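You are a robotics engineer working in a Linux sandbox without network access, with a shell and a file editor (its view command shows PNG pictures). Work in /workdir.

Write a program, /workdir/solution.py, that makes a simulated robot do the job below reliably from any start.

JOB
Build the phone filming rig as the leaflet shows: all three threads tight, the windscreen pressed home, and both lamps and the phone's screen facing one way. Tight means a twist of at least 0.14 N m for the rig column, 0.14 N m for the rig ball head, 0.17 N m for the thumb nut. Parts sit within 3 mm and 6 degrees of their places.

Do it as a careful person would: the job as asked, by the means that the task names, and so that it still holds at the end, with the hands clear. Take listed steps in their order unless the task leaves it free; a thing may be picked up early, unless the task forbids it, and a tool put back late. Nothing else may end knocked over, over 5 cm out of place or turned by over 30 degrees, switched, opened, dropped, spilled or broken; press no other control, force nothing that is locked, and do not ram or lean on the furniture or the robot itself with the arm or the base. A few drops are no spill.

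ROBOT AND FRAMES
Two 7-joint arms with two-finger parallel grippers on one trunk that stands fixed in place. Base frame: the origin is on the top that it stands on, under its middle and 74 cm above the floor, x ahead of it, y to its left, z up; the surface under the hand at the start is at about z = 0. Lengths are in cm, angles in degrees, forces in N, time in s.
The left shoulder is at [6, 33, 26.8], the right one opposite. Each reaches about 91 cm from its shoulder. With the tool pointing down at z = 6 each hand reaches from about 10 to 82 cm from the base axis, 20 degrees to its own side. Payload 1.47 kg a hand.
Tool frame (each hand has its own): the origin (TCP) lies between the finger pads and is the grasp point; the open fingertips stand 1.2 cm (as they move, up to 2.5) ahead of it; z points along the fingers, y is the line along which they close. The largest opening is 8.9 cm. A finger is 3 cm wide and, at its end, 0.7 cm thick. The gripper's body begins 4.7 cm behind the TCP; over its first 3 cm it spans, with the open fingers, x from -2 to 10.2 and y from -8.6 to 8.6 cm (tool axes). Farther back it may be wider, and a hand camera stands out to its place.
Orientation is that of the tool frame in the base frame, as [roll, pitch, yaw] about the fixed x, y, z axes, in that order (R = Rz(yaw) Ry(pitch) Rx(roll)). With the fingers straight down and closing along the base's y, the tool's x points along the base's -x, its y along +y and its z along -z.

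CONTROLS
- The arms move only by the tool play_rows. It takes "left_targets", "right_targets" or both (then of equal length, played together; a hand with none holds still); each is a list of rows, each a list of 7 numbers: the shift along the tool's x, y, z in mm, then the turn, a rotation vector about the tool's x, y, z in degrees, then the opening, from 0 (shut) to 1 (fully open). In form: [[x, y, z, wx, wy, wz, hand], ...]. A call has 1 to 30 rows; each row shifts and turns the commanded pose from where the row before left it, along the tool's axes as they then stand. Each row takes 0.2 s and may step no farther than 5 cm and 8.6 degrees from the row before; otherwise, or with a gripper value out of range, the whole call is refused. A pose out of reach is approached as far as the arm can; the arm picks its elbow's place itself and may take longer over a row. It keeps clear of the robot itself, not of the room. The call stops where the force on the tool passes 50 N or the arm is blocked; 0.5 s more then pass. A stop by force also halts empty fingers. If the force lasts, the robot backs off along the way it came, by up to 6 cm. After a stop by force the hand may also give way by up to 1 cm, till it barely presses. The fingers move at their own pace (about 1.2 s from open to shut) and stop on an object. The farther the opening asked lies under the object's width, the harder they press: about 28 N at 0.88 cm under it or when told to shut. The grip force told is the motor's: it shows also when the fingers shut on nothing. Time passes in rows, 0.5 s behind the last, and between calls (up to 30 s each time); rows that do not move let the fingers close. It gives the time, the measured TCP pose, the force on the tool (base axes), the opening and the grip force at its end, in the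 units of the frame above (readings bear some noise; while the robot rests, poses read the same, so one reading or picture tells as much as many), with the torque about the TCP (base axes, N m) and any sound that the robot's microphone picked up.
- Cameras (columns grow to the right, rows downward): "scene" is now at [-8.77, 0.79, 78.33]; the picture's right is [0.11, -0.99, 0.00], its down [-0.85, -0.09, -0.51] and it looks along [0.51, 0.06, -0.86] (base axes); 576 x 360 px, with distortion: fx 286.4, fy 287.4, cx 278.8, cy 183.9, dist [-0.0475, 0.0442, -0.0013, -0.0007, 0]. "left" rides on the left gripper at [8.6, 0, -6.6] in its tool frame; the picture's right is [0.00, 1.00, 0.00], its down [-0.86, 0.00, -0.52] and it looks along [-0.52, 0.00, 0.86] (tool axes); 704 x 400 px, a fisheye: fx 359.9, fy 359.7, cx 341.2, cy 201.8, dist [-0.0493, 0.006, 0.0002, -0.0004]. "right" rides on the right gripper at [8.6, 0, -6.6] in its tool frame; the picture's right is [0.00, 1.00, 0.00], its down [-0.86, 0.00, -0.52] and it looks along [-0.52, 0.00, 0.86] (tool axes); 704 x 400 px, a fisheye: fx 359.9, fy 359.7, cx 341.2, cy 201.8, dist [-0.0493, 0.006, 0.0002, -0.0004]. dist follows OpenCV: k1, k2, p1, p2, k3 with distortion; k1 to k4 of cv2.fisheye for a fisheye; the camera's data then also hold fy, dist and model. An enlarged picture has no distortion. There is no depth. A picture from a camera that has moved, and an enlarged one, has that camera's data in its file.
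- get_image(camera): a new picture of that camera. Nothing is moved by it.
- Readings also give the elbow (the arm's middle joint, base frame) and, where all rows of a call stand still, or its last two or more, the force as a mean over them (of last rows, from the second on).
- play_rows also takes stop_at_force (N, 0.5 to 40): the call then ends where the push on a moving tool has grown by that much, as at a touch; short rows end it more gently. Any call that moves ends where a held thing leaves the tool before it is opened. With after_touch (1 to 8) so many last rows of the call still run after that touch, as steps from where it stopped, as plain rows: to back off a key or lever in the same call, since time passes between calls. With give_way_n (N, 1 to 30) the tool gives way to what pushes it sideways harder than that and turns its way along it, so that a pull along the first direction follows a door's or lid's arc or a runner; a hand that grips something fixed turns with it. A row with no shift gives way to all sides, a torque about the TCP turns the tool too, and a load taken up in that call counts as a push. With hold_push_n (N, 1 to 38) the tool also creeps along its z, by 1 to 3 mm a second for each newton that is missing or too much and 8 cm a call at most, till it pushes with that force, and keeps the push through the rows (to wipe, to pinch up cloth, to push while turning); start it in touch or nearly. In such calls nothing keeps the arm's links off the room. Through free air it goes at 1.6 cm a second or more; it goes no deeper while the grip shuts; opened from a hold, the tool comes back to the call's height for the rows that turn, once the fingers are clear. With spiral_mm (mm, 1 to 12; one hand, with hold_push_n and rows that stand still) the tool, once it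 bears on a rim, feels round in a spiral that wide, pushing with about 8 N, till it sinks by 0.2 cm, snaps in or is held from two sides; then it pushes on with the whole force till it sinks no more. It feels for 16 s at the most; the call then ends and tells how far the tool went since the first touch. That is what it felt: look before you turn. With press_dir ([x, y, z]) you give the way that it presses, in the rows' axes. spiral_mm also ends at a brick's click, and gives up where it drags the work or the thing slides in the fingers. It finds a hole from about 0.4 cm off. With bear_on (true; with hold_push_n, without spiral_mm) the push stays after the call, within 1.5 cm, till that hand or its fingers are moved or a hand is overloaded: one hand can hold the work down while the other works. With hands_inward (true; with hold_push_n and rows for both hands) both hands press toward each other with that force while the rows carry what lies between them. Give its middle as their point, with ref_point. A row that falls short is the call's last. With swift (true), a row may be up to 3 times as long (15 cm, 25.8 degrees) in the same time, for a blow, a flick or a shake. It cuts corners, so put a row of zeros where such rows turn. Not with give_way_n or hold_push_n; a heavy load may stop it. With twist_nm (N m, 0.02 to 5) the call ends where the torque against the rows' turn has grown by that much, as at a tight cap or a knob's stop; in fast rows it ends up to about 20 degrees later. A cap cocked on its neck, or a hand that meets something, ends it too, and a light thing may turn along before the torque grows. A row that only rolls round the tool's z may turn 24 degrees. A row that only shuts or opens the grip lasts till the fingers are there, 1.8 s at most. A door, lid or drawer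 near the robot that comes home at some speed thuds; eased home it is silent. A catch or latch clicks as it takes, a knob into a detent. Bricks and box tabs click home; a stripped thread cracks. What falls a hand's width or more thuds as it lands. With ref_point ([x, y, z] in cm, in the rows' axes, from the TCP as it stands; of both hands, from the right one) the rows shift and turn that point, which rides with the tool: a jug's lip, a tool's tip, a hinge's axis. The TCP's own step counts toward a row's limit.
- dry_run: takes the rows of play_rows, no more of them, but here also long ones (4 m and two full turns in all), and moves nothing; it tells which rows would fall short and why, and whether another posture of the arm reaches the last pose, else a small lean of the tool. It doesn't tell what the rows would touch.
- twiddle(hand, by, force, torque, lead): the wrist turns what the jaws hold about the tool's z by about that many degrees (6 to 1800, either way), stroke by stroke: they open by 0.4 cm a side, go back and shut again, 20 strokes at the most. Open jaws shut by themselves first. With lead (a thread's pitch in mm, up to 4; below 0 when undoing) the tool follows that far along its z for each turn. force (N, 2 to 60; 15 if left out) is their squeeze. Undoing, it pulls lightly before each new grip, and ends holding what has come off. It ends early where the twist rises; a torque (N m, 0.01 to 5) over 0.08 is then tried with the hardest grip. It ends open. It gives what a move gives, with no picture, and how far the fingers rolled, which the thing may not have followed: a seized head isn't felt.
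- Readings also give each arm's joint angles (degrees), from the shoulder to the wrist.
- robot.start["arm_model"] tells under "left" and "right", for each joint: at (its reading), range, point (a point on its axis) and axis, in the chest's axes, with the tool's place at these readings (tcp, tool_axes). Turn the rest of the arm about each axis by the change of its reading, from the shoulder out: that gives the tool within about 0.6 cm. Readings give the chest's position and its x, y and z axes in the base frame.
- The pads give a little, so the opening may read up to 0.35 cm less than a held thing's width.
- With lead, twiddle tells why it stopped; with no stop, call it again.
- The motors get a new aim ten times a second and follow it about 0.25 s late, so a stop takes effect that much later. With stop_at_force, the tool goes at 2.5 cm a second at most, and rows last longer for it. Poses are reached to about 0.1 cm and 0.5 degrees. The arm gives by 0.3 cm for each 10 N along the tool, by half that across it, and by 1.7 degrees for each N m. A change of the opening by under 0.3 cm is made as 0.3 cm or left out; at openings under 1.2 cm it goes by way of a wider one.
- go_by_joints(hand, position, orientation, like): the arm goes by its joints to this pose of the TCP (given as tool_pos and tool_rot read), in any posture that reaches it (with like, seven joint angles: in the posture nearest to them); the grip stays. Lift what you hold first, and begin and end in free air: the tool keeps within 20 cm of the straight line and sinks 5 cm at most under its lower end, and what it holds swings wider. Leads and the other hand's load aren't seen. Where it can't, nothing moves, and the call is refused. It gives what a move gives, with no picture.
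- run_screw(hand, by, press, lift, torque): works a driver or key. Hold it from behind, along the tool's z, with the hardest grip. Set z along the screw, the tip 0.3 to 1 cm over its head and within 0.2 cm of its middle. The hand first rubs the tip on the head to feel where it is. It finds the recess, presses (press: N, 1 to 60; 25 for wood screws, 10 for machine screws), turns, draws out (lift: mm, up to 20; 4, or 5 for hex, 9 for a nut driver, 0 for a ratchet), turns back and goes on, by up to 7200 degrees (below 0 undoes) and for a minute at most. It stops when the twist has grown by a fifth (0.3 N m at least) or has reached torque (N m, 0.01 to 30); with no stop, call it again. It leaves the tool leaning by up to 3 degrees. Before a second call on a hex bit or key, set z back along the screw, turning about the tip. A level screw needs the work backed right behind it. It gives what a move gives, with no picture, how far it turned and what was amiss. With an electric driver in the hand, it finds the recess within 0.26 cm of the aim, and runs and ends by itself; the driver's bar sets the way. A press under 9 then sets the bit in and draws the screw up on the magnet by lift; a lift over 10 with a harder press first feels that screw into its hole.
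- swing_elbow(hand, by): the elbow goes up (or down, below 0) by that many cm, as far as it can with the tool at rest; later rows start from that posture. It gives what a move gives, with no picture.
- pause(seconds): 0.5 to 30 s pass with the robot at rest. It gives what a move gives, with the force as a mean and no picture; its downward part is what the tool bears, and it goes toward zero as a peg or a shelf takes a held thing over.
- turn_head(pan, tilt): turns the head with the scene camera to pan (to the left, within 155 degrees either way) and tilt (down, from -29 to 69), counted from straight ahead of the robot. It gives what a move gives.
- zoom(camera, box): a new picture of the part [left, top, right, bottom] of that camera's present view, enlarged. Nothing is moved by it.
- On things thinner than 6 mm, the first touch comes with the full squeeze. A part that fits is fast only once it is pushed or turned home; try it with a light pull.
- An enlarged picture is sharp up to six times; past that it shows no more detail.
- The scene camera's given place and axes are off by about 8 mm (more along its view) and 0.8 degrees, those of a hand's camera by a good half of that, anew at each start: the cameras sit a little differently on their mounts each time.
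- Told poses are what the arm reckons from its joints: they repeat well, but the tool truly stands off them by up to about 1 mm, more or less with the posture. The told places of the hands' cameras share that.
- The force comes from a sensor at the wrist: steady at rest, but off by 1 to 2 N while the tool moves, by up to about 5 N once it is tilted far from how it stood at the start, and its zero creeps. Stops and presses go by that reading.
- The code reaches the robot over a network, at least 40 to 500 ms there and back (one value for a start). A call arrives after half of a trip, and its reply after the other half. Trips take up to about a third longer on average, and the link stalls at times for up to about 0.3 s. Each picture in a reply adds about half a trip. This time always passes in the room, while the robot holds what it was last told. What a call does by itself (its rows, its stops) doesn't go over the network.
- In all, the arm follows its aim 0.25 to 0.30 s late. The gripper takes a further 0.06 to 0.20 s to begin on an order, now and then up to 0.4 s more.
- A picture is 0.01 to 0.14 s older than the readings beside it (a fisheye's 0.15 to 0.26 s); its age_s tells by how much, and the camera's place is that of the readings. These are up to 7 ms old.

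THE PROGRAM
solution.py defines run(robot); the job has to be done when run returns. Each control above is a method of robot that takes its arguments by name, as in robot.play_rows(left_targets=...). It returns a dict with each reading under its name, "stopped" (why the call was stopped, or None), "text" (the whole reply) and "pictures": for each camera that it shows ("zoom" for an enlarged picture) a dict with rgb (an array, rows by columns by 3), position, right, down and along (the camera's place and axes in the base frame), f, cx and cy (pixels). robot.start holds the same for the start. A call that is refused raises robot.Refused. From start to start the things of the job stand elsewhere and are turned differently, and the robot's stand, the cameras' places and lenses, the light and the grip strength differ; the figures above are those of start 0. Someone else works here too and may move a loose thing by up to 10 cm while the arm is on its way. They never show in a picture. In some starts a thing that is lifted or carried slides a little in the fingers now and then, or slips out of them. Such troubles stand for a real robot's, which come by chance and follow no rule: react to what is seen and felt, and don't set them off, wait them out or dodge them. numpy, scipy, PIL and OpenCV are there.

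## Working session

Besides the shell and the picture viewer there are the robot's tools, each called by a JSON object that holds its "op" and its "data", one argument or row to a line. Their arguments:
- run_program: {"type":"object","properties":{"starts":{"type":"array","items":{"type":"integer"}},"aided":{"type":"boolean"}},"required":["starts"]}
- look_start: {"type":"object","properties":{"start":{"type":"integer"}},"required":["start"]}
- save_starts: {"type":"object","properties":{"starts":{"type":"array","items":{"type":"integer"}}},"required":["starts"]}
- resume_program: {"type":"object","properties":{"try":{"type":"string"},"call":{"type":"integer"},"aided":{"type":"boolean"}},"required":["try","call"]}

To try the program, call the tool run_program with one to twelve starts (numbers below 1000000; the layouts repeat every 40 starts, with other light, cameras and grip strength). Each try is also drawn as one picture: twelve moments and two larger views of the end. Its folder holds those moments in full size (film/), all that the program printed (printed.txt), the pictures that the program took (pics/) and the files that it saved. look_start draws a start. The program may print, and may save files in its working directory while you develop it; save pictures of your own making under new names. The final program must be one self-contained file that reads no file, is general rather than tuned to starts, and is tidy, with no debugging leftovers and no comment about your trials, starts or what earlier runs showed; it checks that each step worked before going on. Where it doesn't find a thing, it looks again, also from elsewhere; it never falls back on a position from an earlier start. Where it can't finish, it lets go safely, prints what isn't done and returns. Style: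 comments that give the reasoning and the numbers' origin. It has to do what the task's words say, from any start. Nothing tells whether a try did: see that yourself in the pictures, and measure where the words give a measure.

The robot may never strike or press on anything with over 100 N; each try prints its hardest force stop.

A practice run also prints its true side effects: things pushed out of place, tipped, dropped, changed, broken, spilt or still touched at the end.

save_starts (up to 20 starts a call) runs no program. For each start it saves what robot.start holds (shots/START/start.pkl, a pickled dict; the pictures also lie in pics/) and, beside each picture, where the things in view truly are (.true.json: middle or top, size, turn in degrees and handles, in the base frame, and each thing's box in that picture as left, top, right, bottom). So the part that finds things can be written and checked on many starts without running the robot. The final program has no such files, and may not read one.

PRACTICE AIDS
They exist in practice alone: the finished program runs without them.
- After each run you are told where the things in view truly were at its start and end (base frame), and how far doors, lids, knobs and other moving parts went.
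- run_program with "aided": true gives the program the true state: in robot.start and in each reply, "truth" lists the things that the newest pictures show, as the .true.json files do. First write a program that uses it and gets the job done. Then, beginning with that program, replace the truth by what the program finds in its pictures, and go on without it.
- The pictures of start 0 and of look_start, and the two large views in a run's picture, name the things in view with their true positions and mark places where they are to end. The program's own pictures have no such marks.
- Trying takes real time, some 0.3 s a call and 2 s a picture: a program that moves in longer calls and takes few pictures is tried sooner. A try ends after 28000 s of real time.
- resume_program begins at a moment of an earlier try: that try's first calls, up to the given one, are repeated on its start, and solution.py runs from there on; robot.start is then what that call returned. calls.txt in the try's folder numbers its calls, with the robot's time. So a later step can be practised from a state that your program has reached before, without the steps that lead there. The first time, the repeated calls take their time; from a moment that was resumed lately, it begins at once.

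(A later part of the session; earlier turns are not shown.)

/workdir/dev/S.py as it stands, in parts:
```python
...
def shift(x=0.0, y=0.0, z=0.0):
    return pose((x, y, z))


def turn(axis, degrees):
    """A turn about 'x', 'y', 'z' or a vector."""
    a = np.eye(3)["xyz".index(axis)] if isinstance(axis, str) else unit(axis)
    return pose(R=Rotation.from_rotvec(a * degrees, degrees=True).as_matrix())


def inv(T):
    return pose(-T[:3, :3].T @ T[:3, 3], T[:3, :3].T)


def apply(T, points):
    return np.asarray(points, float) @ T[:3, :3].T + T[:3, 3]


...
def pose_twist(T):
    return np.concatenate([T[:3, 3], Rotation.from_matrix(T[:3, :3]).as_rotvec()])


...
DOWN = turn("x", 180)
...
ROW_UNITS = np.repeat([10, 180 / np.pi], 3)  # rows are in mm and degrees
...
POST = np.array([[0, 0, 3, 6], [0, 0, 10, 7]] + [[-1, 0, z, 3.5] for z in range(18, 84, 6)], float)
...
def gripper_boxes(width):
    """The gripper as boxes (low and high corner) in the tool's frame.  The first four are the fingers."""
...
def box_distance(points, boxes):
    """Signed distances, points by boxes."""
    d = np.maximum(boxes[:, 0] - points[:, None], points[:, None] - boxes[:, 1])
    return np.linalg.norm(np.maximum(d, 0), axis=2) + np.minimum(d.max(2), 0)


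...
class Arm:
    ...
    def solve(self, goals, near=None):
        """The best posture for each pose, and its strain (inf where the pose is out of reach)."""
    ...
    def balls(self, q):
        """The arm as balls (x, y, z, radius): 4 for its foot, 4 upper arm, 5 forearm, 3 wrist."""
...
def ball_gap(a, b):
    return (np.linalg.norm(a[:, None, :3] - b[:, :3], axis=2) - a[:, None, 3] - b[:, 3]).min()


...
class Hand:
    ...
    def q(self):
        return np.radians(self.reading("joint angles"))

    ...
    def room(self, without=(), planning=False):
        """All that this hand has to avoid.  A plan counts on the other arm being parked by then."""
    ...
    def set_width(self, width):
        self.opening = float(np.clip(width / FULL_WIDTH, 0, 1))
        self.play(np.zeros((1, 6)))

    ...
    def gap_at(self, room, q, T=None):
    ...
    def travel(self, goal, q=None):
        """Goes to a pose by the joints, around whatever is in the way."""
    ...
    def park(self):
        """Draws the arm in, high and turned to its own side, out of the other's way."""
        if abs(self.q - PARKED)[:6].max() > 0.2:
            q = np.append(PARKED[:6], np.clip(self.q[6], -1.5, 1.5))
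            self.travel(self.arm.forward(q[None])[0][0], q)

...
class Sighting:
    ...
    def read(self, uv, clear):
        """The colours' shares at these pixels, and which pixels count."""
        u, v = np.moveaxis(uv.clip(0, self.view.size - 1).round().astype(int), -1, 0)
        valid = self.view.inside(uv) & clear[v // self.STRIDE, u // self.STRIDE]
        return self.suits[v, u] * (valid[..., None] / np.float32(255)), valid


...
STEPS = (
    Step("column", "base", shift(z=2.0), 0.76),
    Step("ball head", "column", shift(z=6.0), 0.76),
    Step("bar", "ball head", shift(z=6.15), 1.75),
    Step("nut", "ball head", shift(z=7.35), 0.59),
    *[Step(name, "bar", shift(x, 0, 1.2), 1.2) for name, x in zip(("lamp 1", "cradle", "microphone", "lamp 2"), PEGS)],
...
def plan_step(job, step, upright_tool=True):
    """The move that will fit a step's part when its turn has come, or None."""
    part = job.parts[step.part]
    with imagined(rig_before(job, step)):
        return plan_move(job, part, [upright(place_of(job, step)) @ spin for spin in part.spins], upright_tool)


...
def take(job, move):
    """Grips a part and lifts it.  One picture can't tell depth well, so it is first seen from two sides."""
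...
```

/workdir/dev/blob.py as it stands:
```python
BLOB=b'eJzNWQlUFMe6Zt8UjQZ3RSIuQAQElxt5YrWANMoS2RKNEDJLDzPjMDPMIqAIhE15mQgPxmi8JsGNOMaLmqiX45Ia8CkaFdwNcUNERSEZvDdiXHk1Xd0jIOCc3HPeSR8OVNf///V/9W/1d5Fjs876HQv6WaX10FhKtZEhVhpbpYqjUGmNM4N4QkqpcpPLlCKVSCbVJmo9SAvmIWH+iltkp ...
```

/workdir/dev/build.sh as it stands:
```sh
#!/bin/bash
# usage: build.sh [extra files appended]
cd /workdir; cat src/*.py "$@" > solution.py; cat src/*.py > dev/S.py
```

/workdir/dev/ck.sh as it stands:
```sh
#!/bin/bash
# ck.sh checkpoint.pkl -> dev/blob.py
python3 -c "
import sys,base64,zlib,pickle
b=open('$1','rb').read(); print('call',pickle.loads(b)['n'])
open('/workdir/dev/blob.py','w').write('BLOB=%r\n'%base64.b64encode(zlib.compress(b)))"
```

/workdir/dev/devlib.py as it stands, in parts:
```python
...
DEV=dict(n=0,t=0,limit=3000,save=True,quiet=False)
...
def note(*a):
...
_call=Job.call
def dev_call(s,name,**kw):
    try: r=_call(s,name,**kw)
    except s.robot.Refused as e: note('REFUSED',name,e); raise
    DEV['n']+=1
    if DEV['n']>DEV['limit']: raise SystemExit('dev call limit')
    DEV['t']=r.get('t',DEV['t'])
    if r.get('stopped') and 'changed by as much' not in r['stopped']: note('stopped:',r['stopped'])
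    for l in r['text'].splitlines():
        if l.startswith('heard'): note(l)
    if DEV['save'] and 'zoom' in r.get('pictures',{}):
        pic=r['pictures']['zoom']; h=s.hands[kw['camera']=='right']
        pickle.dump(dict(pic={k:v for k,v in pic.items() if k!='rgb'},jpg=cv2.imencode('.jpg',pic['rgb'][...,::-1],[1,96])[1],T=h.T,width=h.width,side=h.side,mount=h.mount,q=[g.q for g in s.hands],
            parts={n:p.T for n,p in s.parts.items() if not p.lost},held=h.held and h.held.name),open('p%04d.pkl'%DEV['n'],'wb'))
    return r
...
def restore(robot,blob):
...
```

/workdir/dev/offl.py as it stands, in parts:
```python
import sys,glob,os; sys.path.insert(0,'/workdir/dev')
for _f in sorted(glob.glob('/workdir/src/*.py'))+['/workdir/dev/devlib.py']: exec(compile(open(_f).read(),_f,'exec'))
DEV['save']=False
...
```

```bash
cd /workdir && python3 - <<'EOF'
s=open('dev/devlib.py').read()
s=s.replace("except s.robot.Refused as e: note('REFUSED',name,e); raise","""except s.robot.Refused as e:
        note('REFUSED',name,e,*([kw['hand'],np.degrees(s.hands[kw['hand']=='right'].q),np.array(kw['like']),np.array(kw['position'])] if name=='go_by_joints' else []))
        if name=='go_by_joints' and DEV['save']: open('legs.txt','a').write(repr((0,kw['hand'],[np.degrees(h.q).round(1).tolist() for h in s.hands],kw['like']))+'\\n')
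        raise
    if name=='go_by_joints' and DEV['save']: open('legs.txt','a').write(repr((1,kw['hand'],Q0,kw['like'],r[kw['hand']+'_joint angles']))+'\\n')""")
s=s.replace("    try: r=_call(s,name,**kw)","    Q0=[np.degrees(h.q).round(1).tolist() for h in s.hands]\n    try: r=_call(s,name,**kw)")
open('dev/devlib.py','w').write(s)
EOF
dev/ck.sh runs/020_start126/ck_cradle.pkl; cat > dev/e9.py <<'EOF'
def dry(job,h,T):
    r=job.robot.dry_run(**{h.side+'_targets':[list(pose_twist(inv(h.T)@T)*ROW_UNITS)+[h.opening]]}); return r['text']
def run(robot):
    job=restore(robot,BLOB); DEV['limit']=DEV['n']+60; L,R=job.hands; R.park(); m=plan_step(job,STEPS[5]); L.set_width(m.grip.open)
    L.travel(shift(30,0,28)@turn('z',-55)@DOWN)
    first=True; out=[]
    for x,y in((20,-22),(24,-18),(28,-22),(20,-10),(16,-12),(14,0),(18,0),(22,-30)):
        for z in (8,20):
            for yaw in (-150,-55,35,100):
                T=shift(x,y,z)@turn('z',yaw)@DOWN; q,s=L.arm.solve([T],L.q); t=dry(job,L,T)
                note(x,y,z,yaw,'gap',L.gap_at(L.room(),q[0]),t.replace('\n',' / ')[:260])
    try: take(job,m)
    except Trouble as e: note(e)
EOF
dev/build.sh dev/devlib.py dev/blob.py dev/e9.py
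```

```text
call 429
```

{"op": "resume_program", "data": {
  "try": "020_start126",
  "call": 429
}}

```text
start 126: the program ran to its end; ended at 967 s after 136 calls; force stops 0; side effects: none; picture: runs/021_start126/film.png
truly, at the start (base frame, cm): cross bar middle [22.5, 9.0, 1.2], turned -90.0 degrees; video lamp middle [52.3, 8.4, 3.4], turned 52.0 degrees; white lamp filter middle [37.0, -29.0, 4.8], turned -90.0 degrees; video lamp middle [46.1, -14.0, 3.4], turned -5.0 degrees; orange lamp filter middle [41.0, -29.0, 4.8], turned -90.0 degrees; phone cradle middle [19.2, -21.8, 3.5], turned -132.0 degrees; teal phone middle [45.5, -29.0, 8.0], turned -90.0 degrees; rig microphone middle [34.2, -12.4, 3.8], turned -54.0 degrees; rig column middle [24.6, 30.1, 1.2], turned 41.0 degrees; rig ball head middle [45.9, 32.8, 1.9], turned 178.0 degrees; thumb nut middle [29.0, 18.3, 1.1], turned 51.0 degrees; foam windscreen middle [52.1, -20.1, 1.7], turned 43.0 degrees; weighted rig base middle [37.5, 5.5, 1.4], turned -90.0 degrees; leaflet middle [68.2, -1.0, 13.3], turned -90.0 degrees
truly, at the end (base frame, cm): cross bar middle [37.5, 5.6, 15.3], turned -98.0 degrees; video lamp middle [39.4, 20.0, 18.6], turned -98.0 degrees; white lamp filter middle [37.0, -29.0, 4.8], turned -90.0 degrees; video lamp middle [46.1, -14.0, 3.4], turned -5.0 degrees; orange lamp filter middle [41.0, -29.0, 4.8], turned -90.0 degrees; phone cradle middle [19.2, -21.8, 3.5], turned -132.0 degrees; teal phone middle [45.5, -29.0, 8.0], turned -90.0 degrees; rig microphone middle [49.5, 27.9, 3.8], turned 0.0 degrees; rig column middle [37.5, 5.6, 5.4], turned -108.0 degrees; rig ball head middle [37.9, 5.7, 12.0], turned 21.0 degrees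; thumb nut middle [37.5, 5.6, 16.4], turned -113.0 degrees; foam windscreen middle [52.1, -20.1, 1.7], turned 43.0 degrees
```

```bash
cd /workdir && head -3 runs/021_start126/log.txt | cut -c1-330; grep gap runs/021_start126/log.txt | cut -d']' -f2- | cut -c1-200 | awk 'NR%2==0 || NR<9' | head -40; grep REFUSED runs/021_start126/log.txt | head -12 | cut -c1-250 | sed 's/REFUSED go_by_joints it found no way there; nothing moved//'
```

```text
[434 911] 20 -22 8 -150 gap -0.06 every row is in reach
[434 911] 20 -22 8 -55 gap -0.55 left hand would fall short: row 1 (row 1: the arm would meet the other arm; short by 2.0 cm and 0.0 degrees; no clear posture reaches the last pose from here; it does with the tool turned by [-12.0, -9.0, 0.0] degrees about the base axes)
[434 911] 20 -22 8 35 gap 0.07 every row is in reach
 20 -22 8 -150 gap -0.06 every row is in reach
 20 -22 8 -55 gap -0.55 left hand would fall short: row 1 (row 1: the arm would meet the other arm; short by 2.0 cm and 0.0 degrees; no clear posture reaches the last pose from here; it does with the 
 20 -22 8 35 gap 0.07 every row is in reach
 20 -22 8 100 gap -0.65 every row is in reach
 20 -22 20 -150 gap -1.28 left hand would fall short: row 1 (row 1: the arm would meet the other arm; short by 7.6 cm and 28.0 degrees; no clear posture reaches the last pose from here)
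 20 -22 20 -55 gap 3.92 left hand would fall short: row 1 (row 1: the arm would meet the other arm; short by 2.4 cm and 0.0 degrees; no clear posture reaches the last pose from here; it does with the 
 20 -22 20 35 gap 4.26 left hand would fall short: row 1 (row 1: the arm would meet the other arm; short by 2.1 cm and 7.0 degrees; no clear posture reaches the last pose from here; it does with the t
 20 -22 20 100 gap 4.07 left hand would fall short: row 1 (row 1: the arm would meet the other arm; short by 1.3 cm and 8.0 degrees; no clear posture reaches the last pose from here; it does with the 
 24 -18 8 -55 gap -0.27 every row is in reach
 24 -18 8 100 gap -0.49 every row is in reach
 24 -18 20 -55 gap 5.00 every row is in reach
 24 -18 20 100 gap 5.00 every row is in reach
 28 -22 8 -55 gap 3.84 every row is in reach
 28 -22 8 100 gap 3.47 every row is in reach
 28 -22 20 -55 gap 5.00 every row is in reach
 28 -22 20 100 gap 5.00 every row is in reach
 20 -10 8 -55 gap 5.00 every row is in reach
 20 -10 8 100 gap 5.00 every row is in reach
 20 -10 20 -55 gap 5.00 every row is in reach
 20 -10 20 100 gap 5.00 every row is in reach
 16 -12 8 -55 gap 4.95 every row is in reach
 16 -12 8 100 gap 5.00 every row is in reach
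 16 -12 20 -55 gap 4.55 every row is in reach
 16 -12 20 100 gap 4.54 every row is in reach
 14 0 8 -55 gap 1.70 every row is in reach
 14 0 8 100 gap 1.46 every row is in reach
 14 0 20 -55 gap 4.98 every row is in reach
 14 0 20 100 gap 5.00 every row is in reach
 18 0 8 -55 gap 5.00 every row is in reach
 18 0 8 100 gap 5.00 every row is in reach
 18 0 20 -55 gap 5.00 every row is in reach
 18 0 20 100 gap 5.00 every row is in reach
 22 -30 8 -55 gap 1.94 every row is in reach
 22 -30 8 100 gap 2.91 left hand would fall short: row 1 (row 1: the arm would meet the other arm; short by 1.3 cm and 5.0 degrees; another posture of the arm reaches the last pose)
 22 -30 20 -55 gap 2.39 every row is in reach
 22 -30 20 100 gap 2.37 left hand would fall short: row 1 (row 1: the arm would meet the other arm; short by 4.7 cm and 22.0 degrees; no clear posture reaches the last pose from here)
[435 918]  left [ 52.2 -13.6 1.7 122.5 0.2 71. -1.1] [ 75.9 23.13 0.05 100.39 0.05 56.57 13.64] [ 19.8 -22.09 14.61]
[435 918]  left [ 52.2 -13.6 1.7 122.5 0.2 71. -1.1] [75.93 19.02 0. 92.84 0.07 68.23 13.63] [ 19.81 -22.1 22.61]
[435 918]  left [ 52.2 -13.6 1.7 122.5 0.2 71. -1.1] [75.94 18.58 0. 91.08 0.06 70.43 13.64] [ 19.8 -22.09 24.06]
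[436 920]  left [ 51.5 -13.4 2.3 109.2 0.3 84.1 -1. ] [ 75.9 23.13 0.05 100.39 0.05 56.57 13.64] [ 19.8 -22.09 14.61]
[436 920]  left [ 51.5 -13.4 2.3 109.2 0.3 84.1 -1. ] [75.9 20.21 0.04 96.13 0.05 63.75 13.64] [ 19.8 -22.09 19.61]
[436 920]  left [ 51.5 -13.4 2.3 109.2 0.3 84.1 -1. ] [75.93 18.6 0. 91.06 0.06 70.44 13.64] [ 19.8 -22.09 24.06]
[436 920]  left [ 51.5 -13.4 2.3 109.2 0.3 84.1 -1. ] [75.92 18.09 0. 85.95 0.06 76.05 13.63] [ 19.81 -22.1 27.61]
[437 923]  left [73.8 18.5 2.5 79.7 -1. 82.1 14.1] [75.9 20.21 0.04 96.13 0.05 63.75 13.64] [ 19.8 -22.09 19.61]
[439 929]  left [ 71.7 21.9 6. 63.2 -2.1 95.1 -125.2] [ 75.97 23.11 -0.02 100.43 0.08 56.56 -126.37] [ 19.8 -22.09 14.61]
[439 929]  left [ 71.7 21.9 6. 63.2 -2.1 95.1 -125.2] [ 75.94 18.99 0. 92.88 0.07 68.22 -126.36] [ 19.81 -22.1 22.61]
[439 929]  left [ 71.7 21.9 6. 63.2 -2.1 95.1 -125.2] [ 75.95 18.55 0. 91.12 0.07 70.42 -126.35] [ 19.8 -22.09 24.06]
[440 932]  left [ 71.7 -40. 0. 97.3 0. 48.6 -125.1] [ 75.97 23.11 -0.02 100.43 0.08 56.56 -126.37] [ 19.8 -22.09 14.61]
```

```bash
cd /workdir && cat > dev/e9.py <<'EOF'
def dry(job,h,T):
    r=job.robot.dry_run(**{h.side+'_targets':[list(pose_twist(inv(h.T)@T)*ROW_UNITS)+[h.opening]]}); return r['text']
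def run(robot):
    job=restore(robot,BLOB); DEV['limit']=DEV['n']+60; L,R=job.hands; R.park(); L.set_width(5)
    L.travel(shift(38,5,34)@turn('z',-40)@DOWN)
    rng=np.random.default_rng(0); out=[]; rb=R.arm.balls(R.q)
    while len(out)<700:
        T=shift(rng.uniform(-2,36),rng.uniform(-45,50),rng.choice([3,8,14,22,30]))@turn('z',rng.uniform(-180,180))@DOWN@turn('y',rng.choice([0,0,0,35,-35,50,-50]))
        (q,),(s,)=L.arm.solve([T],L.q)
        if not s<4: continue
        b=L.arm.balls(q); G=gripper_boxes(5); bd=lambda B:(box_distance(apply(inv(T),B[:,:3]),G).min(1)-B[:,3]).min()
        g=[min(ball_gap(b[4:],rb),bd(rb)),min(ball_gap(b[4:],POST),bd(POST)),min(ball_gap(b[11:],b[:5]),bd(b[:8]))]
        if not -1<min(g)<11: continue
        out.append((T,q,g,dry(job,L,T),R.q))
    pickle.dump(out,open('dry.pkl','wb'))
EOF
dev/build.sh dev/devlib.py dev/blob.py dev/e9.py
```

```text
(no output)
```

{"op": "resume_program", "data": {
  "try": "020_start126",
  "call": 429
}}

```text
start 126: the program ran to its end; ended at 984 s after 705 calls; force stops 0; side effects: none; picture: runs/022_start126/film.png
truly, at the start (base frame, cm): cross bar middle [22.5, 9.0, 1.2], turned -90.0 degrees; video lamp middle [52.3, 8.4, 3.4], turned 52.0 degrees; white lamp filter middle [37.0, -29.0, 4.8], turned -90.0 degrees; video lamp middle [46.1, -14.0, 3.4], turned -5.0 degrees; orange lamp filter middle [41.0, -29.0, 4.8], turned -90.0 degrees; phone cradle middle [19.2, -21.8, 3.5], turned -132.0 degrees; teal phone middle [45.5, -29.0, 8.0], turned -90.0 degrees; rig microphone middle [34.2, -12.4, 3.8], turned -54.0 degrees; rig column middle [24.6, 30.1, 1.2], turned 41.0 degrees; rig ball head middle [45.9, 32.8, 1.9], turned 178.0 degrees; thumb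 nut middle [29.0, 18.3, 1.1], turned 51.0 degrees; foam windscreen middle [52.1, -20.1, 1.7], turned 43.0 degrees; weighted rig base middle [37.5, 5.5, 1.4], turned -90.0 degrees; leaflet middle [68.2, -1.0, 13.3], turned -90.0 degrees
truly, at the end (base frame, cm): cross bar middle [37.5, 5.6, 15.3], turned -98.0 degrees; video lamp middle [39.4, 20.0, 18.6], turned -98.0 degrees; white lamp filter middle [37.0, -29.0, 4.8], turned -90.0 degrees; video lamp middle [46.1, -14.0, 3.4], turned -5.0 degrees; orange lamp filter middle [41.0, -29.0, 4.8], turned -90.0 degrees; phone cradle middle [19.2, -21.8, 3.5], turned -132.0 degrees; teal phone middle [45.5, -29.0, 8.0], turned -90.0 degrees; rig microphone middle [49.5, 27.9, 3.8], turned 0.0 degrees; rig column middle [37.5, 5.6, 5.4], turned -108.0 degrees; rig ball head middle [37.9, 5.7, 12.0], turned 21.0 degrees; thumb nut middle [37.5, 5.6, 16.4], turned -113.0 degrees; foam windscreen middle [52.1, -20.1, 1.7], turned 43.0 degrees; weighted rig base middle [37.5, 5.6, 1.4], turned -90.0 degrees; leaflet middle [68.2, -1.0, 13.3], turned -90.0 degrees
```

```bash
cd /workdir && ls && wc -l src/*
```

```text
dev
pics
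runs
shots
solution.py
src
start0
    92 src/00_head.py
   100 src/10_shape.py
    61 src/15_parts.py
   244 src/20_fit.py
   415 src/30_arm.py
   189 src/35_find.py
    34 src/40_calib.py
   133 src/45_grips.py
   156 src/48_survey.py
   124 src/50_plan.py
   156 src/60_handle.py
   212 src/65_mount.py
   156 src/70_job.py
  2072 total
```

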